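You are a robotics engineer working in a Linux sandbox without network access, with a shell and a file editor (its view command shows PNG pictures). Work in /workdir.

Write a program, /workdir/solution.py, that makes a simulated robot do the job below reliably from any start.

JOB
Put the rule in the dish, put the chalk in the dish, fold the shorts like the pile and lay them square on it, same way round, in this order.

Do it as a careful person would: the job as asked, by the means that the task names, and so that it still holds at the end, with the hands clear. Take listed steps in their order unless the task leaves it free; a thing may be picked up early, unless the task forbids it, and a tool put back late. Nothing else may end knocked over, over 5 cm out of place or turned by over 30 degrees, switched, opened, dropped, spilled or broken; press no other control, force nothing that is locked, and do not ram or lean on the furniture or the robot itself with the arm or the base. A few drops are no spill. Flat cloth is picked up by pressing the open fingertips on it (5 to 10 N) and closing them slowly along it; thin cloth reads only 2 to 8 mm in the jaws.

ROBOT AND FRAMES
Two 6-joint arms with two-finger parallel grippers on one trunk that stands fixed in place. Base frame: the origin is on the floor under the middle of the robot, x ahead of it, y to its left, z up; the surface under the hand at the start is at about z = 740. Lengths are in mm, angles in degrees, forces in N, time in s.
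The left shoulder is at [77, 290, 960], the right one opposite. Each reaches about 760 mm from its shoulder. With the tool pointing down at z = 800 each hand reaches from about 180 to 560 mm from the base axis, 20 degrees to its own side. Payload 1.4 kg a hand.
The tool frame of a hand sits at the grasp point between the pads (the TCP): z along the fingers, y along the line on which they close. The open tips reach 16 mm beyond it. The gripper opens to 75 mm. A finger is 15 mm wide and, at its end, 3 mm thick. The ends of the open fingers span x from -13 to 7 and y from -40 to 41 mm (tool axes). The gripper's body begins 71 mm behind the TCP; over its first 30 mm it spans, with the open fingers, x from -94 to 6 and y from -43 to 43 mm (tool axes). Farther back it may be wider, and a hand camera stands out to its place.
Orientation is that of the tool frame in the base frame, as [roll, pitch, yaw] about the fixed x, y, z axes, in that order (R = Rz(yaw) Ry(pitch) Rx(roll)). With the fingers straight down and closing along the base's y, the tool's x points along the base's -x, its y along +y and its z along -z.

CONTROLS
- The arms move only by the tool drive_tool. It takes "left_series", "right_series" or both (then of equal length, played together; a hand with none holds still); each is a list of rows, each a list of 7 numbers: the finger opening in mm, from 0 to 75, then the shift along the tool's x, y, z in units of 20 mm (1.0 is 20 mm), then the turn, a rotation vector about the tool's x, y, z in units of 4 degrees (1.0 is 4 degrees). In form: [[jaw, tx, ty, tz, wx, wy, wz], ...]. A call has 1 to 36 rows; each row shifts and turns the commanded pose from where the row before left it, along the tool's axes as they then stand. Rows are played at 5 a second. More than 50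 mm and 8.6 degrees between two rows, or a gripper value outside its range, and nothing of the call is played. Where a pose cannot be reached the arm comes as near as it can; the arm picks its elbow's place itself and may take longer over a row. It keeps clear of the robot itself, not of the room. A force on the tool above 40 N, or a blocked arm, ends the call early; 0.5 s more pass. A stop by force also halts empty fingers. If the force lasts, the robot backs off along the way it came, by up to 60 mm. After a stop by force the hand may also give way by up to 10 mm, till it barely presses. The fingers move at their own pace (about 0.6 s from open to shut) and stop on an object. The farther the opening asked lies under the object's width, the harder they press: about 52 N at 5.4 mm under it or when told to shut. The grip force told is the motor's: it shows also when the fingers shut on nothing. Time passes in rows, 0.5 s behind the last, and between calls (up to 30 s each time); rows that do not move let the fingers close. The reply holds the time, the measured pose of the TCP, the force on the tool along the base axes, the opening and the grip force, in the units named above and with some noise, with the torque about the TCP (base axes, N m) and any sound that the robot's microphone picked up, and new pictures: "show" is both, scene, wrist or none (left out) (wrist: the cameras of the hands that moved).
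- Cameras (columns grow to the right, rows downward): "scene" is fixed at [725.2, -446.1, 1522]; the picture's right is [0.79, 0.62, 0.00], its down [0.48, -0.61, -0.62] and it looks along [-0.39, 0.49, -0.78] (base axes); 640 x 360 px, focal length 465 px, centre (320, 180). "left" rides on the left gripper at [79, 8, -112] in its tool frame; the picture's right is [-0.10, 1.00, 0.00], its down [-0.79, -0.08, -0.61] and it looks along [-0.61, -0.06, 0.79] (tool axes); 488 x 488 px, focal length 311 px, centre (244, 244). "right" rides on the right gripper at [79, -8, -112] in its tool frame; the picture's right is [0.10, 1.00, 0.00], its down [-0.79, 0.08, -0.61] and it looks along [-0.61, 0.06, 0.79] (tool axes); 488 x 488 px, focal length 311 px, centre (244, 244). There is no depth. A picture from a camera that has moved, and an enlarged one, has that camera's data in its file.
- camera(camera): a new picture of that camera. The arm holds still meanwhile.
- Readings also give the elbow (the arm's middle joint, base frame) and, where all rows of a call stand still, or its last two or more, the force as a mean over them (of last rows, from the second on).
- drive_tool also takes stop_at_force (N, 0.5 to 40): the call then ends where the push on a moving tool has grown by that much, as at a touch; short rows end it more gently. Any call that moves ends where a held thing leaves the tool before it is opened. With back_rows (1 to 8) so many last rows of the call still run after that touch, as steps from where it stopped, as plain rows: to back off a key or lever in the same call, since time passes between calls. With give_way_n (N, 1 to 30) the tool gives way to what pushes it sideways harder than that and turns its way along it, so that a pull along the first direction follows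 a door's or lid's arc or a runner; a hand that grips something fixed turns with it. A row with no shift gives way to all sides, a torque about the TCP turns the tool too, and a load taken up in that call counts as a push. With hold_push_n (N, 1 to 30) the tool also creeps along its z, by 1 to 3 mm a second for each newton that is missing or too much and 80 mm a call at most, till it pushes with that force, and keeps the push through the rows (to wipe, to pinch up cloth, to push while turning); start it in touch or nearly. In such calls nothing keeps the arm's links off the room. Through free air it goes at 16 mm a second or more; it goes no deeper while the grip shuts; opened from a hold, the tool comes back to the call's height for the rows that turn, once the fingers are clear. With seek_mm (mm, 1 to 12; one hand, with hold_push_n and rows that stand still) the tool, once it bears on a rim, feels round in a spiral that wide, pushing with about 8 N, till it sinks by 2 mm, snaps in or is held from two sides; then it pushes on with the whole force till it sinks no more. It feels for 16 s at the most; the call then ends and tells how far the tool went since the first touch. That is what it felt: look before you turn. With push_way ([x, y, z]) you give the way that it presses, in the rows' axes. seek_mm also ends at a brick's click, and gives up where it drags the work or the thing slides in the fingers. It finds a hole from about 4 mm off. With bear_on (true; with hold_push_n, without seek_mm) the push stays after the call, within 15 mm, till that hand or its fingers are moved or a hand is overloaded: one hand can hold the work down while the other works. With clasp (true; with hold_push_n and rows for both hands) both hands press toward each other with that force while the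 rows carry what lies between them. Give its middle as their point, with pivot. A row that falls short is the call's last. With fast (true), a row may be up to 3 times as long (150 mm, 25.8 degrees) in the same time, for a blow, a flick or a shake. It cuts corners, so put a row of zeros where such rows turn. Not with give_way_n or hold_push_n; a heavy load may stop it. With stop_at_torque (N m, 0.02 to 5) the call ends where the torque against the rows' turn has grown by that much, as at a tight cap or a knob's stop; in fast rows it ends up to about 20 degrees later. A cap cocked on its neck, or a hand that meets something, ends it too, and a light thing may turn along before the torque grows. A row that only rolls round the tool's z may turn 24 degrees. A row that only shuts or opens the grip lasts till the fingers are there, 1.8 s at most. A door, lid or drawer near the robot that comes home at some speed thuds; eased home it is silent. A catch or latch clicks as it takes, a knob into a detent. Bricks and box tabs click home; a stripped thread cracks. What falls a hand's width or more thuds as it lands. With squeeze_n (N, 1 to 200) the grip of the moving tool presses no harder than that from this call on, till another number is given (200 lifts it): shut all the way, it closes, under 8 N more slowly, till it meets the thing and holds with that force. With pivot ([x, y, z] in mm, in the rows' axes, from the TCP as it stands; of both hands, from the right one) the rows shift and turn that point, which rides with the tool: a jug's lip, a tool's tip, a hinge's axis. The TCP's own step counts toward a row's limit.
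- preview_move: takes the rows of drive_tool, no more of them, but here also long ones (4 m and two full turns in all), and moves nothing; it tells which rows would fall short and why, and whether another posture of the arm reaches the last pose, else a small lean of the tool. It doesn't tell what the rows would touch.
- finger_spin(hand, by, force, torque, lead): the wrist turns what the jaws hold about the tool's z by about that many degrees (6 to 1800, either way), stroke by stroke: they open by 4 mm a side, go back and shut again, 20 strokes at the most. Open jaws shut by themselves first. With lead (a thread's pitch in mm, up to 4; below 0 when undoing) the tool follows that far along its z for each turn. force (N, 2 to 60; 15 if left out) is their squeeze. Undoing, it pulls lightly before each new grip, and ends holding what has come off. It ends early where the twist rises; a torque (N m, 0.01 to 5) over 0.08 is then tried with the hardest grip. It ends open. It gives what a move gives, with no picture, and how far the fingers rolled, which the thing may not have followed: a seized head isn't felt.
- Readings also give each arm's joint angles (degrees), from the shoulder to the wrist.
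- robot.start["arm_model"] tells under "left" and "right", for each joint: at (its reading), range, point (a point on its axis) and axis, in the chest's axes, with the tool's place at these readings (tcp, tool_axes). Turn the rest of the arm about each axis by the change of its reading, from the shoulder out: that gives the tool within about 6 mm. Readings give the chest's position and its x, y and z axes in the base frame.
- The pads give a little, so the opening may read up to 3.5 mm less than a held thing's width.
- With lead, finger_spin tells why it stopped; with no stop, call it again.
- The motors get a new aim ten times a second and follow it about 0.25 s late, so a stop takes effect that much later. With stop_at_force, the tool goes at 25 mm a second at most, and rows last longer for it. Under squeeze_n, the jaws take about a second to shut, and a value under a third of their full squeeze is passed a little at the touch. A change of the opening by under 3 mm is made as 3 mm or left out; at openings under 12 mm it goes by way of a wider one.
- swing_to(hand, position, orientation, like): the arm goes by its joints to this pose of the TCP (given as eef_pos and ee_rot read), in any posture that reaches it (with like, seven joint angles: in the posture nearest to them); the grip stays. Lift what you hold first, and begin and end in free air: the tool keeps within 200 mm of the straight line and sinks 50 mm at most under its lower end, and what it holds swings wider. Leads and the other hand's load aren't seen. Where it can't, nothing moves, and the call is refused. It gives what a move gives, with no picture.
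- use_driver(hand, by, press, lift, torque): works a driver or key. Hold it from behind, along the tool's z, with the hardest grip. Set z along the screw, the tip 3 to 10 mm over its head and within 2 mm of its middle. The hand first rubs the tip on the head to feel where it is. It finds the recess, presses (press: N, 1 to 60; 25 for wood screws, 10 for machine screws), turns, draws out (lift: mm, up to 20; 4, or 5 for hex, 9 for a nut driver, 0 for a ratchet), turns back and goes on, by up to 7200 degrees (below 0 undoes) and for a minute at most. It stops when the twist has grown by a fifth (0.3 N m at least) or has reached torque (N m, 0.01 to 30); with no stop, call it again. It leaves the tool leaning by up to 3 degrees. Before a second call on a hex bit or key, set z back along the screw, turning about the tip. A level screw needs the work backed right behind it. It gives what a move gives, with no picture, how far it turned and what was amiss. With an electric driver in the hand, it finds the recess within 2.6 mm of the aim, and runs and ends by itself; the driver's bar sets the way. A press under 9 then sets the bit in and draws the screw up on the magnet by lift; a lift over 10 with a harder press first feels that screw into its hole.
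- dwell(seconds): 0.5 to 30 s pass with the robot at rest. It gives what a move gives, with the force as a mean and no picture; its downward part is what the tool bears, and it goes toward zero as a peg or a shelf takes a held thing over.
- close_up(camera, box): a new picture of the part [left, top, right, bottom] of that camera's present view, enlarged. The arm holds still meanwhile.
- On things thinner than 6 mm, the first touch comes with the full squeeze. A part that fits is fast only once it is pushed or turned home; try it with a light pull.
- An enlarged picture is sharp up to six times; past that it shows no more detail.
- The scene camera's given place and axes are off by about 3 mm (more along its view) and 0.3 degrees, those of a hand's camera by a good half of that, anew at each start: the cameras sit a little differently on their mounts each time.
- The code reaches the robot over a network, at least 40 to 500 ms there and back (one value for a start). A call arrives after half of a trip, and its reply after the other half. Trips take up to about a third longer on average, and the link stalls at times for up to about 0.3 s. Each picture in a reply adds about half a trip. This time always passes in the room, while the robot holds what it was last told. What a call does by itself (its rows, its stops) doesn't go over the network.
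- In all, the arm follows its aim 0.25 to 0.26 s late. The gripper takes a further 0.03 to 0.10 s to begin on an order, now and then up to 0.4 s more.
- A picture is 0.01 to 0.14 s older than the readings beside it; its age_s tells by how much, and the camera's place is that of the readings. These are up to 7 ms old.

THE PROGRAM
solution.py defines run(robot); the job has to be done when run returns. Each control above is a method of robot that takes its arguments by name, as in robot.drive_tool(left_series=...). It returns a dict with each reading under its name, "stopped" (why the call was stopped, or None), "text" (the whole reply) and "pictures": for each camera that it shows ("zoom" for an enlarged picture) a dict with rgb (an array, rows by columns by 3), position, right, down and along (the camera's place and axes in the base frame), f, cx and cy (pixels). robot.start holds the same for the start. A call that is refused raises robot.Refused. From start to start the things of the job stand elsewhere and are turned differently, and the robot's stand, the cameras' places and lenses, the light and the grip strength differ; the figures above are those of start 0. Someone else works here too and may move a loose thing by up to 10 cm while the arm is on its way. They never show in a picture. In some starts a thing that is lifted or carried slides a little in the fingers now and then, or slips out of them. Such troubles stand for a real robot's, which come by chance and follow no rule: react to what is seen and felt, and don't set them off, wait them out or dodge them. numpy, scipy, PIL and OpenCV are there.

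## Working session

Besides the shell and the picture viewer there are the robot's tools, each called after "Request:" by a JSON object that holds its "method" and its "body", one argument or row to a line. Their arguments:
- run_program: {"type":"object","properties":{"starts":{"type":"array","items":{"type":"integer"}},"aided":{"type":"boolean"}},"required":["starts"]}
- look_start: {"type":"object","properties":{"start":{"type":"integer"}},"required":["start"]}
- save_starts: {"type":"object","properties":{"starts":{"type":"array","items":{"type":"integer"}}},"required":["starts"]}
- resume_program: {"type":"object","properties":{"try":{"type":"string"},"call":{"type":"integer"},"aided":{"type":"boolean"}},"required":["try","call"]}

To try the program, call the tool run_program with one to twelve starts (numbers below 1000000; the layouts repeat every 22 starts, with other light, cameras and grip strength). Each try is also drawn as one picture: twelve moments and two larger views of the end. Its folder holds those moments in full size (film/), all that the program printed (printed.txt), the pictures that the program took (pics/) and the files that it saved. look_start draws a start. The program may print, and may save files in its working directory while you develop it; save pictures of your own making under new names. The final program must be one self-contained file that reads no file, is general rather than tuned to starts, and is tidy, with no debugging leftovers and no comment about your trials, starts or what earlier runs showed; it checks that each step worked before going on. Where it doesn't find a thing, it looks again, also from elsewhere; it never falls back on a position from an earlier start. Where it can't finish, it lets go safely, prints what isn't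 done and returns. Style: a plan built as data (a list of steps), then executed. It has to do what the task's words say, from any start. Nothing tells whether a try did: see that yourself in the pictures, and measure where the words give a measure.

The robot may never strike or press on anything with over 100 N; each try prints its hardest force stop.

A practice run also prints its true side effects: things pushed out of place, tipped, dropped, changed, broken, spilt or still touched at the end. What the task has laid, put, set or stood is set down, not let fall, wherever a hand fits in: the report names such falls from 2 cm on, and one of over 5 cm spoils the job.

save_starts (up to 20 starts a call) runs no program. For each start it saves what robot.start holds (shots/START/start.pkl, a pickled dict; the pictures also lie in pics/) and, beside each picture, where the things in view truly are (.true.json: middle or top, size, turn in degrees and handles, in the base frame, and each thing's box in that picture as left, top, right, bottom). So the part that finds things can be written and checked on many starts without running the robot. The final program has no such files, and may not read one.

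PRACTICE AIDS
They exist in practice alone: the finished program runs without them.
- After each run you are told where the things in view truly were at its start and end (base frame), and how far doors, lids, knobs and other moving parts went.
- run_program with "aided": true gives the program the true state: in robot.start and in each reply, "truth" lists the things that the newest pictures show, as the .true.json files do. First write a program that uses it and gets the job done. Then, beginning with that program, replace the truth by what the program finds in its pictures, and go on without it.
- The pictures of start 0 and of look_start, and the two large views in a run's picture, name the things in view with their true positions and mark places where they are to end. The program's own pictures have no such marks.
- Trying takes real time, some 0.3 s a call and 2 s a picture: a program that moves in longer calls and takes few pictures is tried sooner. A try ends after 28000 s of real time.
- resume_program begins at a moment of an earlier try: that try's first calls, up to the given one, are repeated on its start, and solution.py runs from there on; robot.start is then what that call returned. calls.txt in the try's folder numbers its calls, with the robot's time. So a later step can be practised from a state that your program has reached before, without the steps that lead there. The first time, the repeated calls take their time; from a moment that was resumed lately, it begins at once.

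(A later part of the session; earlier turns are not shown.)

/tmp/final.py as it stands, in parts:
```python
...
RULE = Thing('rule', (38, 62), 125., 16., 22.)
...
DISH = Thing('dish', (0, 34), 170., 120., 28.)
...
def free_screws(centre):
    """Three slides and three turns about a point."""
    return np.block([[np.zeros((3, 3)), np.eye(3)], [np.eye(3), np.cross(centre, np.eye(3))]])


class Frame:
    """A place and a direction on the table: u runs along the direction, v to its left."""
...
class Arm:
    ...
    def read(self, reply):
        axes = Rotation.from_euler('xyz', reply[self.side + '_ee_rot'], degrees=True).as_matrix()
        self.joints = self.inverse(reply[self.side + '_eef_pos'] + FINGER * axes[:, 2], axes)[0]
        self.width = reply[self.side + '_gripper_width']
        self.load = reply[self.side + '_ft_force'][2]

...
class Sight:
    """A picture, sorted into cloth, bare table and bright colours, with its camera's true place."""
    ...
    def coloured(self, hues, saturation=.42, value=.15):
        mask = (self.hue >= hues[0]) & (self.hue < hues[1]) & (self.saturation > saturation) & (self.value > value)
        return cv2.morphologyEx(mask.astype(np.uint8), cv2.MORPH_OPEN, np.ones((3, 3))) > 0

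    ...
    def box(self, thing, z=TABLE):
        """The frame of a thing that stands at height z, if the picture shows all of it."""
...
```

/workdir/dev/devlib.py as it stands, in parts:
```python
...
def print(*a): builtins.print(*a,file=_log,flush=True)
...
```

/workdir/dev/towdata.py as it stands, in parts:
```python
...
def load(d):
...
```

```bash
cd /workdir && cat src/c_vision.py
```

```text
# ---------------------------------------------------------------- pictures

Rim = namedtuple('Rim', 'points normals slopes blur')


class FixedCamera:
    """The scene camera: its error is a small shift and turn."""

    spread = np.r_[[3.] * 3, np.radians([.3] * 3)]
    jitter = spread / 100

    def __init__(self):
        self.error = np.zeros(6)

    def camera_chain(self, place):
        return free_screws(place), np.zeros(6)


class Sight:
    """A picture, sorted into cloth, bare table and bright colours, with its camera's true place."""

    def __init__(self, picture, holder, balls):
        self.holder, self.slack = holder, np.zeros(6)
        self.focal, self.centre = picture['f'], np.array([picture['cx'], picture['cy']])
        self.read_place = np.array(picture['position'])
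        self.read_axes = np.c_[picture['right'], picture['down'], picture['along']]
        screws, self.sag = holder.camera_chain(self.read_place)
        self.screws = np.r_[screws, free_screws(self.read_place)]
        self.correct()

        image = cv2.GaussianBlur(picture['rgb'].astype(np.float32), (0, 0), .9)
        pale = image.min(-1)
        white = np.median(image[pale >= np.percentile(pale, 94)], axis=0)
        if white.min() < .8 * white.max():
            white = np.full(3, 210, np.float32)
        self.hue, self.saturation, self.value = cv2.split(cv2.cvtColor(image / white, cv2.COLOR_RGB2HSV))
        self.cloth = self.coloured(CLOTH_HUES, .16, .08) & (self.saturation < .7)
        robot = np.zeros(pale.shape, np.uint8)
        for (right, down, depth), radius in zip((balls[:, :3] - self.read_place) @ self.read_axes, balls[:, 3]):
            if depth > radius:
                middle = self.centre + self.focal * np.array([right, down]) / depth
                cv2.circle(robot, middle.astype(int).tolist(), int(self.focal * radius / depth), 1, -1)
        self.bare = (self.saturation < .2) & (self.value > .36) & ~self.coloured(CLOTH_HUES, .06) & (robot == 0)

    def correct(self):
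        turn, shift, _ = chain(self.screws, np.r_[self.holder.error + self.sag, self.slack])
        self.place, self.axes = turn @ self.read_place + shift, turn @ self.read_axes

    def coloured(self, hues, saturation=.42, value=.15):
        mask = (self.hue >= hues[0]) & (self.hue < hues[1]) & (self.saturation > saturation) & (self.value > value)
        return cv2.morphologyEx(mask.astype(np.uint8), cv2.MORPH_OPEN, np.ones((3, 3))) > 0

    def ground(self, pixels, z):
        """Where the rays through these pixels meet the level z."""
        rays = raised((pixels + .5 - self.centre) / self.focal, 1.) @ self.axes.T
        return self.place[:2] + rays[..., :2] * (z - self.place[2]) / np.minimum(rays[..., 2:], -.01)

    def pixels(self, points):
        seen = (points - self.place) @ self.axes
        return self.centre - .5 + self.focal * seen[..., :2] / np.maximum(seen[..., 2:], 1.)

    @staticmethod
    def at(mask, pixels):
        column, row = np.moveaxis(np.round(pixels).astype(int), -1, 0)
        inside = (row >= 0) & (row < mask.shape[0]) & (column >= 0) & (column < mask.shape[1])
        return inside & mask[row * inside, column * inside]

    def rim(self, z, doubt=2.5, radius=3.):
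        """Where cloth borders on the bare table, for rounded edges at height z, give or take doubt."""
        pixels, outward = [np.zeros((0, 2))], [np.zeros((0, 2))]
        for contour in cv2.findContours(self.cloth.astype(np.uint8), cv2.RETR_LIST, cv2.CHAIN_APPROX_NONE)[0]:
            if len(contour) > 60:
                line = gaussian_filter1d(contour[:, 0].astype(float), 2.5, axis=0, mode='wrap')
                normal = (np.roll(line, -2, 0) - np.roll(line, 2, 0))[:, ::-1] * [-1, 1]
                normal /= norm(normal)[:, None] + 1e-9
                clear = self.at(self.bare, line + 4 * normal) | self.at(self.bare, line + 7 * normal)
                pixels.append((line + .5 * normal)[clear][::3])
                outward.append(normal[clear][::3])
        pixels, outward = np.vstack(pixels), np.vstack(outward)
        points = self.ground(pixels, z)
        normals = (self.ground(pixels + outward[:, ::-1] * [-1, 1], z) - points)[:, ::-1] * [-1, 1]
        normals /= norm(normals)[:, None] + 1e-9
        grain = ((self.ground(pixels + outward, z) - points) * normals).sum(1)
        normals *= np.sign(grain)[:, None]
        slopes = ((points - self.place[:2]) * normals).sum(1) / (self.place[2] - z)
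        points = points - normals * (radius * (np.hypot(1, slopes) - 1))[:, None]
        blur = np.sqrt(1 + (.6 * grain) ** 2 + (doubt * slopes) ** 2)
        good = (np.abs(slopes) < 2.5) & (np.abs(grain) < 6)
        return Rim(points[good], normals[good], slopes[good], blur[good])

    def box(self, thing, z=TABLE):
        """The frame of a thing that stands at height z, if the picture shows all of it."""
        mask = cv2.morphologyEx(self.coloured(thing.hues).astype(np.uint8), cv2.MORPH_CLOSE, np.ones((5, 5)))
        parts = sorted(cv2.findContours(mask, cv2.RETR_EXTERNAL, cv2.CHAIN_APPROX_SIMPLE)[0],
                       key=cv2.contourArea, reverse=True)[:3]
        for contour in parts + [np.vstack(parts[:count]) for count in range(2, len(parts) + 1)]:
            hull = cv2.convexHull(contour)[:, 0]
            low, high = (self.ground(hull, level).astype(np.float32) for level in (z, z + thing.height))
            area, shared = cv2.intersectConvexConvex(low, high)
            if area > 0:
                middle, (length, width), angle = cv2.minAreaRect(shared)
                if length < width:
                    length, width, angle = width, length, angle + 90
                frame = Frame(middle, wrap(angle, 180))
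                if shared[:, 0, 0].min() < PLATE[0] - 10 and .75 * thing.length < length < thing.length:
                    frame, length = frame.moved(u=(length - thing.length) / 2), thing.length    # end under the plate
                if (-14 < length - thing.length < 10 and abs(width - thing.width) < 9
                        and (WORKSPACE[0] < middle).all() and (middle < WORKSPACE[1]).all()):
                    return frame
        return None

    def shows(self, thing, frame):
        """Whether the thing's colour is seen along much of the place where it is thought to lie."""
        line = frame.world(np.linspace([-thing.length / 2, 0], [thing.length / 2, 0], 20))
        return self.at(self.coloured(thing.hues), self.pixels(raised(line, TABLE + thing.height * .7))).mean() > .55

    def agrees(self, thing, frame):
        """Whether the picture shows no bare table where the thing is thought to stand, and it nowhere else."""
        half = np.array([thing.length, thing.width]) / 2
        inner = frame.world(np.mgrid[-1:1:15j, -1:1:15j].reshape(2, -1).T * (half - 8))
        pixels = np.argwhere(self.coloured(thing.hues))[::7, ::-1]
        beyond = np.min([(np.abs(frame.local(self.ground(pixels, z))) - half).max(1)
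                         for z in (TABLE, TABLE + thing.height / 2, TABLE + thing.height)], axis=0)
        return (len(pixels) > 50 and ((beyond > 9) & (beyond < 120)).mean() < .02
                and self.at(self.bare, self.pixels(raised(inner, TABLE + thing.height))).mean() < .03)


def pairs(rim, points, normals, gate):
    """For each point of a rim, the nearest given point that faces the same way, and whether it is near."""
    distance, nearest = cKDTree(np.c_[points, normals * gate * 1.5]).query(np.c_[rim.points, rim.normals * gate * 1.5])
    return nearest, distance < gate + 6


def calibrate(sights, within=None, gates=(50, 40, 30, 20, 12, 8, 5, 5)):
    """Finds the errors of arms and scene camera that make all sights agree on the cloth's outline."""
    holders = list(dict.fromkeys(sight.holder for sight in sights))
    parts = [holder.error for holder in holders] + [sight.slack for sight in sights]
    spread = np.concatenate([holder.spread for holder in holders] + [sight.holder.jitter for sight in sights])
    columns = np.split(np.arange(len(spread)), np.cumsum([len(part) for part in parts])[:-1])
    for gate in gates:
        views = []
        for index, sight in enumerate(sights):
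            rim = sight.rim(TABLE + 4)
            if within is not None:
                rim = Rim(*(part[within(rim.points)] for part in rim))
            if len(rim.points) > 10:
                plane = raised(rim.normals, rim.slopes)
                own = np.r_[columns[holders.index(sight.holder)], columns[len(holders) + index]]
                effects = np.zeros((len(plane), len(spread)))
                effects[:, own] = np.c_[np.cross(raised(rim.points, TABLE + 4), plane), plane] @ sight.screws.T
                views.append((rim, effects))
        matrix, pull = np.diag(spread ** -2), -np.concatenate(parts) / spread ** 2
        for index, (rim, effects) in enumerate(views):
            for other, other_effects in views[:index]:
                nearest, near = pairs(rim, other.points, other.normals, gate)
                misses = ((rim.points - other.points[nearest]) * rim.normals).sum(1)
                noise = rim.blur ** 2 + other.blur[nearest] ** 2
                weights = near / (noise + misses ** 2 * noise / (noise + gate ** 2 / 9)) / (3 * len(views))
                rows = effects - other_effects[nearest]
                matrix += rows.T @ (rows * weights[:, None])
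                pull -= rows.T @ (misses * weights)
        change = np.linalg.solve(matrix, pull)
        for part, own in zip(parts, columns):
            part += change[own]
        for sight in sights:
            sight.correct()


def patches(sights, z=TABLE + 4, cell=2.):
    """The outlines of the patches of cloth that the sights show at height z, the largest first."""
    plan = np.stack(np.meshgrid(*(np.arange(low, high, cell) for low, high in WORKSPACE.T)), -1)
    points, votes = raised(plan, z), 0.
    for sight in sights:
        pixels = sight.pixels(points)
        sharpness = (sight.focal * (sight.place[2] - z) / norm(points - sight.place) ** 2) ** 2
        votes += sharpness * (sight.at(sight.cloth, pixels) * 1. - sight.at(sight.bare, pixels))
    mask = cv2.morphologyEx((votes > 0).astype(np.uint8), cv2.MORPH_OPEN, np.ones((5, 5)))
    contours = sorted(cv2.findContours(mask, cv2.RETR_EXTERNAL, cv2.CHAIN_APPROX_NONE)[0], key=cv2.contourArea)
    return [WORKSPACE[0] + cell * gaussian_filter1d(contour[:, 0].astype(float), 1.5, axis=0, mode='wrap')
            for contour in contours[::-1] if cv2.contourArea(contour) * cell ** 2 > 15000]


def outward(outline):
    """The outward normals of a closed outline."""
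    normals = (np.roll(outline, -3, 0) - np.roll(outline, 3, 0))[:, ::-1] * [-1, 1]
    return normals / norm(normals)[:, None] * np.sign((normals * (outline - outline.mean(0))).sum())


def straight(first, last):
    """The points of a straight edge and its normals, which point to its left."""
    points = np.linspace(first, last, int(norm(np.subtract(last, first)) / 2) + 2)
    return points, np.tile(Frame(first, heading(points[1] - points[0])).v, (len(points), 1))


def track(sights, frame, edges, z, doubt=2.5, rise=1., least_slope=-3., first_gate=40., trust=(40., 40., 10.)):
    """Moves a frame till its edges (points, normals) lie on the rims of cloth that the sights show.

    The edges lie at height z, all of them give or take rise, each one give or take doubt.
    trust is how far the frame's u, v and angle may be off beforehand.
    Returns the frame, how unsure these three still are, and the edges' height.
    """
    points, normals = (np.vstack(part) for part in zip(*edges))
    rim = Rim(*(np.concatenate(part) for part in zip(*(sight.rim(z, doubt) for sight in sights))))
    rim = Rim(*(part[rim.slopes > least_slope] for part in rim))
    moved, prior = np.zeros(4), np.diag(np.r_[trust, rise] ** -2.)
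    for gate in np.geomspace(first_gate, 5, 9):
        seen = rim._replace(points=frame.local(rim.points - moved[3] * rim.slopes[:, None] * rim.normals),
                            normals=rim.normals @ frame.axes.T)
        nearest, near = pairs(seen, points, normals, gate)
        on, facing = points[nearest], normals[nearest]
        misses = ((seen.points - on) * facing).sum(1)
        weights = near / (rim.blur ** 2 + misses ** 2 * rim.blur ** 2 / (rim.blur ** 2 + gate ** 2 / 9)) / 10
        rows = np.c_[facing, np.radians(on[:, 0] * facing[:, 1] - on[:, 1] * facing[:, 0]), rim.slopes]
        unsure = np.linalg.inv(prior + rows.T @ (rows * weights[:, None]))
        change = unsure @ (rows.T @ (misses * weights) - prior @ moved)
        frame, moved = frame.moved(*change[:3]), moved + change
    return frame, np.sqrt(np.diag(unsure))[:3], z + moved[3]


class Shorts:
    """The shape of shorts that lie open, in a frame at the crotch with u toward the waist."""

    def __init__(self, outline):
        tree, middle = cKDTree(outline), outline.mean(0)

        def lopsided(guess):
            frame = Frame(middle, guess[0]).moved(v=guess[1])
            return np.minimum(tree.query(frame.world(frame.local(outline[::4]) * [1, -1]))[0], 20).mean()

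        first = min(((angle, 0.) for angle in range(-90, 90, 3)), key=lopsided)
        fit = minimize(lopsided, first, method='Nelder-Mead', options=dict(initial_simplex=first + 3 * np.eye(3, 2)))
        frame = Frame(middle, fit.x[0]).moved(v=fit.x[1])
        local = frame.local(outline)
        self.frame = frame.moved(u=local[np.abs(local[:, 1]) < 4, 0].min())
        self.points = self.frame.local(outline)
        self.normals = outward(self.points)
        self.waist = np.median(self.points[(self.normals[:, 0] > .9) & (np.abs(self.points[:, 1]) < 150), 0])
        self.width = np.abs(self.points[:, 1]).max()
        seam = self.points[(self.normals[:, 1] > .6) & (self.points[:, 1] > self.width / 2)]
        self.seam = seam[np.argsort(seam[:, 0])]
        self.hem = self.seam[0, 0]
        self.lie_open = fit.fun < 6 and self.hem < -80 and abs(self.frame.angle) < 35

    def side(self, u):
        """How far the left side seam lies from the middle line."""
        return np.interp(u, *self.seam.T)

    def right_half(self):
        keep = self.points[:, 1] < -110
        return self.points[keep], self.normals[keep]
```

```bash
cd /workdir && sed -n 45,135p runs/054_start34/calls.txt | cut -c1-200; cat dev/tl.py; cat dev/pv.py
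```

```text
45 83.9 s camera
46 87.1 s drive_tool
47 87.4 s camera
48 92.3 s drive_tool
49 95.0 s drive_tool
50 97.5 s drive_tool
51 97.7 s camera
52 98.1 s camera
53 101.8 s drive_tool
54 103.6 s drive_tool
55 103.8 s camera
56 105.5 s drive_tool
57 107.3 s drive_tool
58 110.6 s drive_tool
59 112.0 s drive_tool
60 115.8 s drive_tool
61 116.1 s camera
62 118.2 s drive_tool
63 119.6 s drive_tool
64 121.0 s drive_tool
65 122.8 s drive_tool
66 124.6 s drive_tool
67 126.8 s drive_tool
68 127.1 s camera
69 127.5 s camera
70 129.9 s drive_tool
71 131.7 s drive_tool
72 131.9 s camera
73 133.6 s drive_tool
74 135.3 s drive_tool
75 135.6 s camera
76 137.4 s drive_tool
77 139.0 s drive_tool
78 140.8 s drive_tool
79 147.7 s drive_tool
80 149.1 s drive_tool
81 150.5 s drive_tool
82 150.8 s camera
83 151.8 s drive_tool
84 157.9 s drive_tool
85 158.2 s camera
86 158.6 s camera
87 159.0 s camera
88 165.1 s drive_tool
89 169.1 s drive_tool
90 169.4 s camera
91 173.1 s drive_tool
92 177.8 s drive_tool
93 178.1 s camera
94 178.4 s camera
95 178.8 s camera
96 183.6 s drive_tool
97 187.6 s drive_tool
98 187.8 s camera
99 191.5 s drive_tool
100 196.1 s drive_tool
101 196.4 s camera
102 196.8 s camera
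103 197.2 s camera
104 201.9 s drive_tool
105 203.3 s drive_tool
106 205.0 s drive_tool
107 206.9 s drive_tool
108 209.2 s drive_tool
109 209.4 s camera
110 209.8 s camera
111 210.9 s drive_tool
112 212.4 s drive_tool
113 212.7 s camera
114 213.1 s camera
115 216.1 s drive_tool
116 217.9 s drive_tool
117 218.1 s camera
118 219.9 s drive_tool
119 221.7 s drive_tool
120 225.0 s drive_tool
121 226.5 s drive_tool
122 230.9 s drive_tool
123 231.2 s camera
124 233.3 s drive_tool
125 234.7 s drive_tool
126 236.1 s drive_tool
127 237.8 s drive_tool
128 239.6 s drive_tool
129 242.3 s drive_tool
130 242.5 s camera
131 242.9 s camera
132 244.0 s drive_tool
133 247.1 s drive_tool
134 250.4 s drive_tool
135 250.6 s camera
exec(open('/workdir/dev/off.py').read())
d=sys.argv[1]; a,b=int(sys.argv[2]),int(sys.argv[3]); sides=sys.argv[4:] or SIDES
L=pickle.load(open(d+'/log.pkl','rb'))
for i,(n,kw,r) in enumerate(L):
    if a<=i<=b:
        s=f'{i} {n} '
        if 'left_eef_pos' in r:
            s+=f"t{r['clock']} "
            for side in sides:
                if side+'_series' not in kw: continue
                R=Rotation.from_euler('xyz',r[side+'_ee_rot'],degrees=True).as_matrix()
                e=Rotation.from_matrix(R@np.diag([-1.,1,-1])).as_euler('ZXY',degrees=True)
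                s+=f"{side[0]} n{len(kw[side+'_series'])} tip{(r[side+'_eef_pos']+16*R[:,2]).round()} ypr{np.round([e[0],-e[2],e[1]])} F{np.round(r[side+'_ft_force'])} w{r[side+'_gripper_width']} "
            s+=' '.join(k for k in kw if 'series' not in k and k!='push_way')+(' STOP' if r['stopped'] else '')
        else: s+=str(kw.get('camera'))
        print(s)
# python3 dev/pv.py run cols width call[:cam] ...
import sys,pickle,numpy as np,cv2
L=pickle.load(open(sys.argv[1]+'/log.pkl','rb')); cols,w=int(sys.argv[2]),int(sys.argv[3]); T=[]
sel=[]
for a in sys.argv[4:]:
    if '-' in a:
        a,*cam=a.split(':'); x,y=map(int,a.split('-')); sel+=[(i,c) for i in range(x,min(y+1,len(L))) for c in L[i][2].get('pictures',{}) if not cam or c in cam[0].split(',')]
    else: sel+=[(int(a),c) for c in L[int(a)][2].get('pictures',{})]
for i,c in sel:
    im=L[i][2]['pictures'][c]['rgb']; im=cv2.resize(im,(w,int(w*im.shape[0]/im.shape[1])),interpolation=cv2.INTER_AREA); cv2.putText(im,f'{i} {c}',(3,14),0,.45,(255,255,0),1); T.append(im)
rows=[]
for k in range(0,len(T),cols):
    r=T[k:k+cols]; h=max(t.shape[0] for t in r); r=[np.pad(t,((0,h-t.shape[0]),(0,0),(0,0))) for t in r]; rows.append(np.hstack(r+[np.zeros((h,w,3),np.uint8)]*(cols-len(r))))
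cv2.imwrite('/workdir/view/s.png',np.vstack(rows)[...,::-1]); print(len(T))
```

```bash
cd /workdir && python3 dev/tl.py runs/054_start34 50 112; python3 dev/pv.py runs/054_start34 5 300 50-110:left
```

```text
50 drive_tool t97.5 l n8 tip[250. 131. 926.] ypr[ 36. -18. -10.] F[-0. -0.  2.] w74.9 
51 camera left
52 camera scene
53 drive_tool t101.8 l n12 tip[498. 152. 868.] ypr[-38.   4.   2.] F[2. 1. 0.] w74.9 
54 drive_tool t103.6 l n5 tip[500. 154. 790.] ypr[-38.   4.   2.] F[-2. -0.  2.] w74.9 
55 camera left
56 drive_tool t105.5 l n4 tip[492. 157. 770.] ypr[-38.   3.   2.] F[ 7. -2. -2.] w44.1 
57 drive_tool t107.3 l n3 tip[493. 156. 751.] ypr[-38.   3.   2.] F[-4.  2.  2.] w44.1 stop_at_force
58 drive_tool t110.6 l n7 tip[495. 157. 749.] ypr[-38.   4.   2.] F[-4.  1.  1.] w15.2 squeeze_n
59 drive_tool t112.0 l n3 tip[497. 155. 788.] ypr[-39.   4.   2.] F[ 1.  0. -2.] w15.2 
60 drive_tool t115.8 l n15 tip[262.  60. 796.] ypr[-2.  3. -2.] F[ 3. -3. -2.] w15.2 
61 camera left
62 drive_tool t118.2 l n6 tip[264.  58. 767.] ypr[-2.  3. -2.] F[-0.  0.  2.] w15.2 
63 drive_tool t119.6 l n3 tip[264.  58. 762.] ypr[-2.  3. -2.] F[-1.  1.  2.] w15.2 hold_push_n
64 drive_tool t121.0 l n3 tip[264.  58. 759.] ypr[-2.  3. -2.] F[-1.  0.  3.] w15.2 hold_push_n
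65 drive_tool t122.8 l n4 tip[264.  58. 758.] ypr[-2.  3. -2.] F[0. 0. 1.] w28.1 
66 drive_tool t124.6 l n5 tip[266.  56. 883.] ypr[-2.  4. -3.] F[ 0. -0. -1.] w28.1 
67 drive_tool t126.8 l n7 tip[255. 124. 922.] ypr[ 37. -18. -10.] F[ 3. -1.  0.] w74.9 
68 camera left
69 camera scene
70 drive_tool t129.9 l n7 tip[284.  62. 867.] ypr[-0.  1. -2.] F[-3.  3.  0.] w74.9 
71 drive_tool t131.7 l n5 tip[286.  61. 785.] ypr[-0.  1. -2.] F[-1.  0.  2.] w74.9 
72 camera left
73 drive_tool t133.6 l n3 tip[279.  53. 862.] ypr[-2.  2. -3.] F[-0.  0. -2.] w74.9 
74 drive_tool t135.3 l n5 tip[274.  56. 783.] ypr[-2.  1. -2.] F[0. 1. 2.] w74.9 
75 camera left
76 drive_tool t137.4 l n4 tip[276.  53. 769.] ypr[-1.  1. -3.] F[-2.  0.  4.] w44.1 
77 drive_tool t139.0 l n4 tip[276.  54. 769.] ypr[-1.  1. -3.] F[ 2. -5.  3.] w44.1 
78 drive_tool t140.8 l n3 tip[277.  57. 746.] ypr[-1.  1. -2.] F[-0.  0.  2.] w44.1 stop_at_force
79 drive_tool t147.7 l n7 tip[278.  57. 745.] ypr[-1.  1. -2.] F[ 1. -2.  2.] w18.3 squeeze_n
80 drive_tool t149.1 l n3 tip[282.  55. 787.] ypr[-1.  2. -3.] F[-0. -0. -2.] w18.3 
81 drive_tool t150.5 l n3 tip[269.  60. 792.] ypr[-2.  2. -2.] F[ 4. -2. -3.] w18.3 
82 camera left
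83 drive_tool t151.8 l n1 tip[281.  56. 790.] ypr[-1.  2. -3.] F[-3.  2. -1.] w18.3 
84 drive_tool t157.9 r n26 tip[ 306. -153. 1047.] ypr[128.  14. -26.] F[3. 1. 2.] w74.9 
85 camera right
86 camera scene
87 camera left
88 drive_tool t165.1 r n26 tip[ 277. -605.  988.] ypr[-50.  16.  -2.] F[-2.  3. -3.] w74.9 
89 drive_tool t169.1 l n16 tip[185. 169. 788.] ypr[-87.  -3. -27.] F[ 3. -3.  5.] w18.7 
90 camera left
91 drive_tool t173.1 l n14 tip[280.  57. 791.] ypr[-3.  1. -2.] F[-1.  3.  1.] w18.3 
92 drive_tool t177.8 r n19 tip[ 234.  -85. 1027.] ypr[79. 25. 13.] F[1. 1. 1.] w74.9 
93 camera right
94 camera scene
95 camera left
96 drive_tool t183.6 r n19 tip[ 274. -606.  985.] ypr[-51.  16.  -2.] F[-4.  4. -2.] w74.9 
97 drive_tool t187.6 l n16 tip[185. 171. 788.] ypr[-86.  -4. -27.] F[ 1. -0.  4.] w18.7 
98 camera left
99 drive_tool t191.5 l n14 tip[277.  58. 791.] ypr[-3.  1. -2.] F[-1.  2. -1.] w18.3 
100 drive_tool t196.1 r n19 tip[ 231.  -84. 1028.] ypr[78. 25. 12.] F[3. 2. 2.] w74.9 
101 camera right
102 camera scene
103 camera left
104 drive_tool t201.9 r n19 tip[ 277. -607.  987.] ypr[-51.  16.  -2.] F[-2.  2. -1.] w74.9 
105 drive_tool t203.3 l n3 tip[279.  56. 787.] ypr[-2.  2. -2.] F[-1.  2. -0.] w18.3 hold_push_n
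106 drive_tool t205.0 l n4 tip[279.  56. 787.] ypr[-2.  2. -2.] F[-2.  2.  1.] w28.5 
107 drive_tool t206.9 l n5 tip[282.  55. 914.] ypr[-2.  2. -2.] F[ 0. -1. -2.] w28.5 
108 drive_tool t209.2 l n7 tip[238. 177. 919.] ypr[ 38. -18.   5.] F[ 3. -2. -1.] w74.9 
109 camera left
110 camera scene
111 drive_tool t210.9 l n1 tip[237. 176. 920.] ypr[ 38. -19.   4.] F[ 4. -1. -0.] w74.9 
112 drive_tool t212.4 l n3 tip[247. 153. 924.] ypr[ 47. -19.  -9.] F[ 2. -1.  2.] w74.9 
13
```

View /workdir/view/s.png

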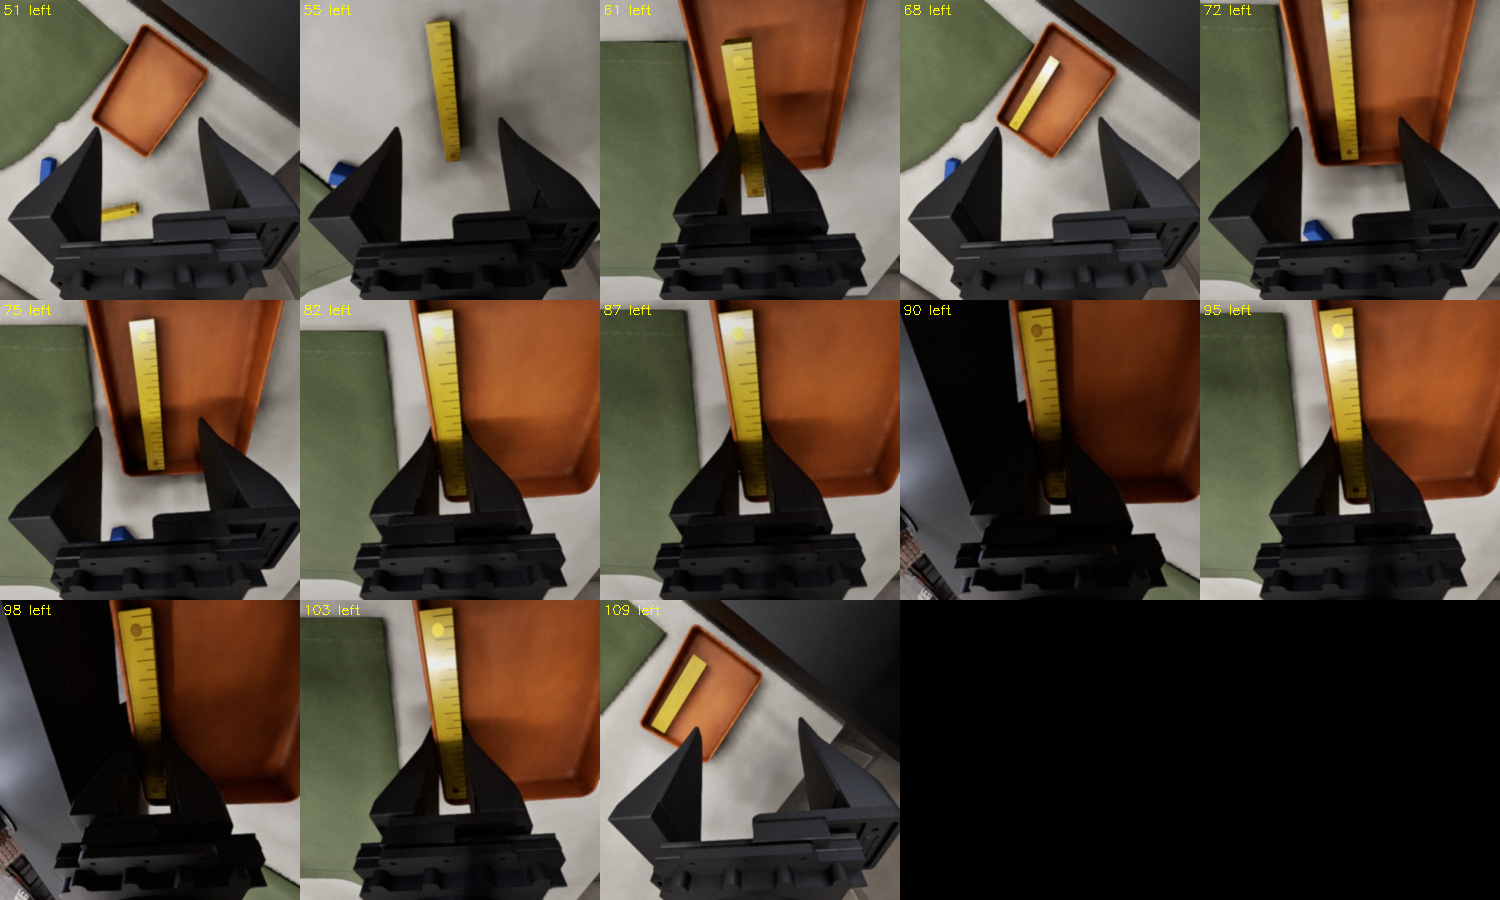

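```bash
cd /workdir && cat dev/off.py; cat dev/devlib.py | head -150; cat dev/e27.py
```

```text
import pickle,glob,sys,time,os
exec(''.join(open(f).read() for f in sorted(glob.glob('/workdir/src/*.py'))))
np.set_printoptions(precision=1,suppress=True,linewidth=200)
OUT=gaussian_filter1d(np.load('/workdir/dev/outline.npy').astype(float),1.5,axis=0,mode='wrap')
_t=np.roll(OUT,-3,0)-np.roll(OUT,3,0); _t/=norm(_t)[:,None]; ON=np.c_[_t[:,1],-_t[:,0]]; ON*=np.sign((ON*(OUT-OUT.mean(0))).sum())
def spheres(arm,q):
    tip,R=arm.forward(q); P=[]
    m=START['arm_model'][arm.side]; pts=np.array(m['point'])[[0,1,3,4,5,6]]+[0,0,960]
    for i in (1,2,3):
        T,t,_=chain(arm.screws[:i+1],(q-arm.home_joints)[:i+1]); P.append(T@pts[i]+t)
    w=tip+R@arm.wrist; p=tip-16*R[:,2]
    seg=lambda a,b,n:a+(b-a)*np.linspace(0,1,n)[:,None]
    T=lambda x:p+np.array(x,float)@R.T
    parts=[(seg(P[0],P[1],7),60),(seg(P[1],P[2],7),55),(seg(P[2],w,3),70),(T([[-44,0,-130]]),55),(T([[-66,0,-90],[-22,0,-90]]),48),(T([[82,0,-120]]),35),(T([[35,0,-125]]),20),(T([[0,0,0],[-10,0,-40]]),22)]
    return np.vstack([a for a,_ in parts]),np.concatenate([[r]*len(a) for a,r in parts])
def gap(arms,ql,qr):
    (a,ra),(b,rb)=spheres(arms['left'],ql),spheres(arms['right'],qr)
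    return (norm(a[:,None]-b[None])-ra[:,None]-rb[None]).min()
START=pickle.load(open('/workdir/shots/0/start.pkl','rb'))
def camera_of(side,tip,R):
    s=1 if side=='left' else -1
    pos=tip+R@np.array([79,8*s,-128.]); ax=R@np.array([[-.1*s,1,0],[-.79,-.08*s,-.61],[-.61,-.06*s,.79]]).T
    return pos,ax
def visible(side,tip,R,P):
    pos,ax=camera_of(side,tip,R); c=(P-pos)@ax; uv=244+311*c[:,:2]/np.maximum(c[:,2:],1)
    ok=(c[:,2]>10)&(uv[:,0]>8)&(uv[:,0]<480)&(uv[:,1]>8)&((uv[:,1]<195)|((abs(uv[:,0]-244)<60)&(uv[:,1]<335))|((abs(uv[:,0]-244)>100)&(uv[:,1]<195+(abs(uv[:,0]-244)-100)*1.1)))
    return ok,pos
import pickle, time, builtins, os, traceback, copy
_log=open('my.txt','a')
def print(*a): builtins.print(*a,file=_log,flush=True)
np.set_printoptions(precision=1,suppress=True,linewidth=200)
class Log:
    def __init__(self, robot, base=0):
        self.robot = robot; self.start = robot.start; self.Refused = robot.Refused; self.base = base
        self.calls = [('start', {}, robot.start)]; self.last = robot.start; self.truth = {}; self.note(robot.start)
    def note(self, r):
        for t in r.get('truth', []): self.truth[t['name'] if t['name'] != 'folded shorts' else 'pile%d' % (t['centre'][2] > 756)] = t
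    def __getattr__(self, name):
        f = getattr(self.robot, name)
        def call(**kw):
            t = time.time()
            r = f(**kw)
            r['real'] = time.time() - t
            self.calls.append((name, kw, r)); self.note(r)
            if 'left_eef_pos' in r: self.last = r
            if r.get('stopped') or 'out of reach' in r.get('text',''): print('  ! call', self.n(), r.get('stopped'), [l for l in r['text'].split('\n') if 'reach' in l])
            return r
        return call
    def n(self): return self.base + len(self.calls) - 1
    def save(self):
        pickle.dump(self.calls, open('log.pkl', 'wb'))
def variant(tag):
    for i in range(100):
        try:
            os.close(os.open(f'/tmp/variant_{tag}_{i}', os.O_CREAT | os.O_EXCL)); return i
        except FileExistsError: pass
def start_no():
    return int(os.getcwd().split('start')[-1].split('_')[0])
Frame.__repr__ = lambda f: 'F(%.1f %.1f %.1f)' % (*f.origin, f.angle)
def _dump(o):
    if isinstance(o, dict): return ('dict', [(_dump(k), _dump(v)) for k, v in o.items()])
    if isinstance(o, list): return ('list', [_dump(v) for v in o])
    if isinstance(o, Thing): return ('thing', o.name)
    if isinstance(o, Pile): return ('pile', [_dump(v) for v in o])
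    if isinstance(o, Grip): return ('grip', [_dump(v) for v in o])
    if isinstance(o, (Frame, Shorts, Arm, FixedCamera, Hands, Job)): return ('obj', type(o).__name__, _dump({k: v for k, v in vars(o).items() if k not in ('robot', 'sights')}))
    return ('raw', o)
def _load(d):
    if d[0] == 'dict': return {_load(k): _load(v) for k, v in d[1]}
    if d[0] == 'list': return [_load(v) for v in d[1]]
    if d[0] == 'thing': return dict(rule=RULE, chalk=CHALK, dish=DISH)[d[1]]
    if d[0] == 'pile': return Pile(*[_load(v) for v in d[1]][:3])
    if d[0] == 'grip': return Grip(*[_load(v) for v in d[1]])
    if d[0] == 'obj':
        o = object.__new__(globals()[d[1]]); vars(o).update(_load(d[2])); return o
    return d[1]
def checkpoint(job, tag):
    h = job.hands; h.grip('left', h.jaws['left'], 1); r = h.robot
    pickle.dump((r.n(), _dump(job), r.truth), open('state_%d.pkl' % round(r.last['clock'] * 10), 'wb'))
    print('== checkpoint', tag, 'call', r.n(), 'clock', r.last['clock'], 'real', round(time.time() - _t0))
_t0 = time.time()
def make_job(robot):
    if robot.start['clock'] < .05: return Job(Log(robot))
    import glob
    c = robot.start['clock']
    files = [f for f in glob.glob('/workdir/runs/*_start%d/state_*.pkl' % start_no()) if abs(int(f.split('_')[-1][:-4]) / 10 - c) < .16]
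    f = sorted(files)[-1]; n, d, truth = pickle.load(open(f, 'rb')); job = _load(d)
    job.hands.robot = Log(robot, n); job.hands.robot.truth = {**truth, **job.hands.robot.truth}
    for a in job.hands.arms.values(): a.read(robot.start)
    print('resumed from', f); return job
def run(robot):
    job = make_job(robot)
    try: body(job)
    except Exception: print(traceback.format_exc()[-900:])
    finally: job.hands.robot.save()
def true_frame(job, name):
    t = job.hands.robot.truth.get(name)
    return t and Frame(t['centre'][:2], wrap(t['yaw'] + 90 * (t['size'][0] < t['size'][1]), 180))
def snap(job, centre=(450, -250, 780), half=330):
    robot = job.hands.robot
    if not hasattr(snap, 'p'): snap.p = robot.camera(camera='scene')['pictures']['scene']
    p = snap.p; d = np.array(centre) - p['position']; z = d @ p['along']
    u, v, h = p['cx'] + p['f'] * (d @ p['right']) / z, p['cy'] + p['f'] * (d @ p['down']) / z, half * p['f'] / z
    h = min(h, 179); w = h * 16 / 9; u = np.clip(u, w, 640 - w); v = np.clip(v, h, 360 - h)
    return robot.close_up(camera='scene', box=[int(u - w), int(v - h), int(u + w), int(v + h)])
def truths(job):
    T = job.hands.robot.truth
    for k in ('work shorts', 'pile1'):
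        t = T.get(k)
        if t: print('   T', k, {a: (np.round(b).astype(int).tolist() if a != 'yaw' else b) for a, b in t.items() if a in ('centre', 'size', 'yaw', 'own_corners', 'corners', 'neck', 'top_z')})
_look = Hands.look
def look(self, *cameras):
    sights = _look(self, *cameras)
    for s, c, call in zip(sights, cameras, self.robot.calls[-len(cameras):]): call[2]['pictures'][c].update(true_place=s.place, true_axes=s.axes)
    return sights
Hands.look = look
_play = Hands.play
def play(self, rows, **options):
    r = _play(self, rows, **options); self.robot.calls[-1][2]['true_tips'] = {s: (self.pose(s), self.aimed(s)) and (self.pose(s).tip, self.aimed(s).tip) for s in SIDES}; return r
Hands.play = play
_track = track; _job = [None]
def track(sights, frame, *a, **k):
    r = _track(sights, frame, *a, **k); robot = _job[0].hands.robot; t = robot.truth.get('work shorts')
    print('   track', robot.n(), frame, '->', r[0], 'sd', r[1], 'z %.1f' % r[2], 'truth', t and r[0].local(np.array(t['own_corners'] + [t['neck']])).round().astype(int).tolist()); return r
_make_job = make_job
def make_job(robot):
    _job[0] = _make_job(robot); return _job[0]
def report1(job):
    c = np.array(job.hands.robot.truth['work shorts']['own_corners']); f = job.frame
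    print('S1 result hem', f.local(c[0]) - f.local(c[1]), 'waist', f.local(c[3]) - f.local(c[2]), 'z', c[:, 2], 'top', job.hands.robot.truth['work shorts']['top_z'])
def report3(job):
    T = job.hands.robot.truth; t, p = T['work shorts'], T['pile1']; f = Frame(p['centre'][:2], p['yaw'] + 90).moved(139, 158.5)
    print('RESULT pile est', f.local(job.pile.frame.origin), round(job.pile.frame.angle - f.angle, 1), 'corners', f.local(np.array(t['corners'])).round().tolist(), 'own', f.local(np.array(t['own_corners'] + [t['neck']])).round().tolist(), 'top', t['top_z'])
def pile_truth(job):
    p = job.hands.robot.truth['pile1']; return Frame(p['centre'][:2], p['yaw'] + 90).moved(139, 158.5)
def ints(a): return np.round(a).astype(int).tolist()
def report2(job):
    t = job.hands.robot.truth['work shorts']; P = np.array(t['own_corners'] + [t['neck']]); f = Frame(P[4, :2], heading(P[4] - P[2]) - 90)
    print('S2 result', f, 'corners', ints(f.local(np.array(t['corners']))), 'own', ints(f.local(P[:4])), 'top', t['top_z'])
def report4(job, tag):
    t = job.hands.robot.truth['work shorts']; f = pile_truth(job); g = job.pile.frame; P = np.array(t['own_corners'] + [t['neck']])
    print(tag, 'corners', ints(f.local(np.array(t['corners']))), 'own', ints(f.local(P)), 'z', ints(P[:, 2]), 'top', t['top_z'], '| seen', g.local(job.frame.origin), round(job.frame.angle - g.angle, 1), 'pile est', f.local(g.origin), round(g.angle - f.angle, 1), round(job.pile.length), 'pile', f)
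_stroke = stroke
def stroke(hands, side, start, shift, *a):
    print('   need stroke', hands.robot.n(), side, start, shift, a); _stroke(hands, side, start, shift, *a)
_plan_tow = plan_tow
def plan_tow(start, angle, grip, goal, base):
    p, a = _plan_tow(start, angle, grip, goal, base); job = _job[0]; pace = norm(p[1] - p[0]); c = 30 if pace * 30 < 70 else int(min(70 / pace, 15))
    print('   tow', job.hands.robot.n(), 'grip', grip, 'to go', round(pace * 30), 'angle', round(a[c - 1], 1), 'end', round(a[-1] - job.pile.frame.angle, 1)); return p, a
def setup(v): pass
def body(job):
    setup(variant('a'))
    for k in range(getattr(job, 'done', 0), len(PLAN)):
        step = PLAN[k]; name = step.action.__name__
        try: step.action(job, *step.arguments)
        finally:
            if name == 'check_pile':
                report4(job, 'LAID')
                job.hands.look_at('right', raised(job.pile.frame.world([-139, -158]), 780), [-40, 40, 400])
        job.done = k + 1
        if name in ('make_room', 'fold_lengthwise', 'fold_across'): snap(job, (480, -170, 750), 200)
        if name == 'lay_on_pile': snap(job, (*job.pile.frame.world([-130, -150]), 780), 200)
        if name == 'fold_lengthwise': report1(job)
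        if name == 'fold_across': report2(job)
        print(name, job.frame, job.pile and job.pile[:3]); checkpoint(job, name)
```

```bash
cd /workdir && cat > dev/t50.py <<'EOF'
import pickle,sys,glob,numpy as np
for d in sorted(sum((glob.glob(f'/workdir/runs/{r}_start*') for r in sys.argv[1:]),[])):
    try: L=pickle.load(open(d+'/log.pkl','rb'))
    except Exception as e: continue
    out=[]
    for i,(n,kw,r) in enumerate(L[:175]):
        if kw.get('hold_push_n')==4:
            t={x['name']:x for x in r.get('truth',[])}
            out.append((i,round(r['left_eef_pos'][2]-L[i-1][2].get('left_eef_pos',[0,0,0])[2],1),r['left_gripper_width'],{k[:5]:np.round(v.get('middle',v.get('top')),0)[2] for k,v in t.items() if 'rule' in k or 'chalk' in k}))
    print(d[-12:],out)
EOF
python3 - <<'EOF'
import pickle
L=pickle.load(open('/workdir/runs/054_start34/log.pkl','rb'))
for i in (61,62,63,64,65,66,68):
    print(i,[(t) for t in L[i][2].get('truth',[]) if 'rule' in str(t.get('name'))])
EOF
```

```text
61 [{'name': 'rule', 'centre': [269.0, 73.0, 798.0], 'size': [125.0, 16.0, 22.0], 'yaw': 0.0, 'tilt': 1, 'foot_top_z': [786.0, 810.0]}]
62 [{'name': 'rule', 'centre': [271.0, 71.0, 769.0], 'size': [125.0, 16.0, 22.0], 'yaw': 0.0, 'tilt': 0, 'foot_top_z': [758.0, 780.0]}]
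63 [{'name': 'rule', 'centre': [271.0, 71.0, 765.0], 'size': [125.0, 16.0, 22.0], 'yaw': 0.0, 'tilt': 0, 'foot_top_z': [754.0, 776.0]}]
64 [{'name': 'rule', 'centre': [271.0, 71.0, 761.0], 'size': [125.0, 16.0, 22.0], 'yaw': 0.0, 'tilt': 0, 'foot_top_z': [750.0, 772.0]}]
65 [{'name': 'rule', 'centre': [272.0, 70.0, 755.0], 'size': [125.0, 16.0, 22.0], 'yaw': 0.0, 'tilt': 0, 'foot_top_z': [744.0, 766.0]}]
66 [{'name': 'rule', 'centre': [272.0, 70.0, 755.0], 'size': [125.0, 16.0, 22.0], 'yaw': 0.0, 'tilt': 0, 'foot_top_z': [744.0, 766.0]}]
68 [{'name': 'rule', 'centre': [272.0, 70.0, 755.0], 'size': [125.0, 16.0, 22.0], 'yaw': 0.0, 'tilt': 0, 'foot_top_z': [744.0, 766.0]}]
```

```bash
cd /workdir && cat > dev/t50.py <<'EOF'
import pickle,sys,glob,numpy as np
for d in sorted(sum((glob.glob(f'/workdir/runs/{r}_start*') for r in sys.argv[1:]),[])):
    try: L=pickle.load(open(d+'/log.pkl','rb'))
    except Exception as e: continue
    out=[]
    for i,(n,kw,r) in enumerate(L[:175]):
        if kw.get('hold_push_n')==4:
            nm='rule' if r['left_gripper_width']<19 else 'chalk'
            f=lambda r:next((x['foot_top_z'][0] for x in r.get('truth',[]) if x['name']==nm),None)
            if L[i-1][1].get('hold_push_n')!=4: out.append(f'| {i} {nm} {f(L[i-1][2])}')
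            out.append(f"{f(r)}({r['left_eef_pos'][2]-L[i-1][2].get('left_eef_pos',[0,0,0])[2]:.1f})")
    print(d[-12:],*out)
EOF
python3 dev/t50.py 050 054 049
```

```text
s/049_start0 | 63 rule 757.0 754.0(-2.9) | 87 chalk 744.0 744.0(-1.2)
/049_start12 | 63 rule 753.0 750.0(-3.1) | 96 chalk 744.0 744.0(0.0)
/049_start15 | 63 rule 759.0 755.0(-3.5) | 83 chalk 756.0 754.0(-2.0)
/049_start17 | 63 rule 759.0 755.0(-3.8) | 83 chalk 756.0 752.0(-3.8)
/049_start19 | 63 rule 754.0 750.0(-4.2) 746.0(-3.7) | 98 chalk 744.0 744.0(0.2)
s/049_start2 | 63 rule 754.0 751.0(-3.1) | 98 chalk 757.0 754.0(-3.0)
/049_start20 | 63 rule 759.0 755.0(-4.0) | 95 chalk 757.0 753.0(-4.7) 747.0(-5.6) 744.0(-3.7)
/049_start21 | 63 rule 757.0 753.0(-3.1) | 83 chalk 757.0 754.0(-3.2)
/049_start40 | 64 rule 749.0 746.0(-3.4) | 84 chalk 750.0 744.0(-5.0) 744.0(-2.5)
s/049_start5 | 66 rule 758.0 754.0(-3.8) | 102 chalk 744.0 744.0(-1.7)
s/049_start7 | 63 rule 758.0 755.0(-2.9) | 91 chalk 744.0 744.0(-0.4)
s/049_start9 | 63 rule 758.0 754.0(-3.2) | 83 chalk 757.0 753.0(-3.7)
s/050_start0 | 63 rule 758.0 753.0(-4.4) 750.0(-3.1) | 85 chalk 744.0 744.0(-1.3)
/050_start12 | 63 rule 755.0 751.0(-3.5) | 96 chalk 744.0 744.0(0.1)
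/050_start15 | 63 rule 757.0 754.0(-3.0) | 83 chalk 763.0 760.0(-2.6)
/050_start17 | 63 rule 757.0 753.0(-3.6) | 95 chalk 756.0 753.0(-3.8)
/050_start19 | 63 rule 757.0 753.0(-3.7) | 97 chalk 744.0 744.0(-2.0)
s/050_start2 | 63 rule 757.0 753.0(-3.4) | 83 chalk 758.0 752.0(-5.1) 747.0(-5.4) 744.0(-3.8)
/050_start20 | 64 rule 757.0 753.0(-3.5) | 96 chalk 757.0 752.0(-4.8) 746.0(-6.1) 744.0(-2.9)
/050_start21 | 63 rule 759.0 755.0(-3.9) | 99 chalk 756.0 753.0(-3.2)
/050_start40 | 64 rule 759.0 756.0(-3.7) | 84 chalk 758.0 753.0(-5.5) 748.0(-5.3) 744.0(-4.4) 744.0(-0.2)
s/050_start5 | 66 rule 757.0 754.0(-3.7) | 102 chalk 744.0 744.0(-1.5)
s/050_start7 | 63 rule 757.0 753.0(-3.8) | 90 chalk 744.0 744.0(-1.9)
s/050_start9 | 63 rule 756.0 753.0(-2.9) | 83 chalk 757.0 754.0(-3.6)
/054_start12 | 63 rule 752.0 749.0(-3.4) | 96 chalk 744.0 744.0(0.1)
/054_start17 | 63 rule 756.0 752.0(-3.4) | 83 chalk 754.0 751.0(-3.2)
/054_start19 | 63 rule 757.0 753.0(-3.4) | 115 chalk 744.0 744.0(-2.8)
s/054_start2 | 63 rule 759.0 756.0(-2.8) | 83 chalk 751.0 747.0(-4.7) 744.0(-4.1) 744.0(0.3)
/054_start20 | 63 rule 759.0 755.0(-3.8) | 95 chalk 759.0 753.0(-5.0) 748.0(-5.5) 744.0(-4.6) 744.0(-0.3)
/054_start21 | 63 rule 758.0 754.0(-3.6) | 83 chalk 759.0 756.0(-3.4)
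/054_start34 | 63 rule 758.0 754.0(-4.2) 750.0(-3.7) | 105 rule 782.0 778.0(-3.5) | 126 chalk 744.0 744.0(-0.2)
/054_start39 | 63 rule 758.0 754.0(-4.2) 751.0(-3.1) | 90 chalk 756.0 754.0(-2.9)
/054_start40 | 63 rule 761.0 758.0(-3.0) | 84 chalk 757.0 751.0(-5.1) 746.0(-5.6) 744.0(-3.0)
/054_start43 | 63 rule 745.0 744.0(-3.3) | 83 chalk 757.0 754.0(-2.9)
s/054_start8 | 63 rule 759.0 755.0(-4.1) 750.0(-4.6) 746.0(-4.5) 744.0(-2.5) | 100 chalk 759.0 754.0(-4.8) 749.0(-5.1) 744.0(-5.1) 744.0(-1.2)
s/054_start9 | 63 rule 758.0 755.0(-3.4) | 83 chalk 759.0 755.0(-3.2)
```

```bash
cd /workdir && cat > dev/t51.py <<'EOF'
exec(open('/workdir/dev/off.py').read())
class H:
    error=np.zeros(6)
    def camera_chain(self,p): return free_screws(p),np.zeros(6)
def sight(p):
    s=Sight(p,H(),np.zeros((0,4)))
    if 'true_place' in p: s.place,s.axes=p['true_place'],p['true_axes']
    return s
Frame.__repr__ = lambda f: 'F(%.1f %.1f %.1f)' % (*f.origin, f.angle)
if __name__=='__main__':
    L=pickle.load(open('/workdir/runs/054_start34/log.pkl','rb'))
    for i in (68,69,72,75):
        for c,p in L[i][2]['pictures'].items():
            s=sight(p); print(i,c,s.box(RULE),s.box(RULE,744),s.box(DISH),[(t['name'],t['centre']) for t in L[i][2]['truth'] if t['name'] in('rule','dish')])
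    p=L[68][2]['pictures']['left']; s=sight(p); im=p['rgb'].copy(); m=s.coloured(RULE.hues); o=im.copy(); o[m]=(255,0,255)
    cv2.imwrite('view/s.png',cv2.resize(np.hstack([im[30:280,110:370],o[30:280,110:370]]),None,fx=2.5,fy=2.5)[...,::-1])
EOF
python3 dev/t51.py
```

```text
68 left None None F(244.0 94.9 0.3) [('rule', [272.0, 70.0, 755.0]), ('dish', [257.0, 96.0, 754.0])]
69 scene F(275.4 75.5 0.6) None None [('rule', [272.0, 70.0, 755.0]), ('dish', [257.0, 96.0, 754.0])]
72 left F(264.3 68.8 0.3) F(262.8 69.1 0.3) None [('rule', [272.0, 70.0, 755.0]), ('dish', [257.0, 96.0, 754.0])]
75 left F(269.7 68.6 -0.4) None None [('rule', [272.0, 70.0, 755.0]), ('dish', [257.0, 96.0, 754.0])]
```

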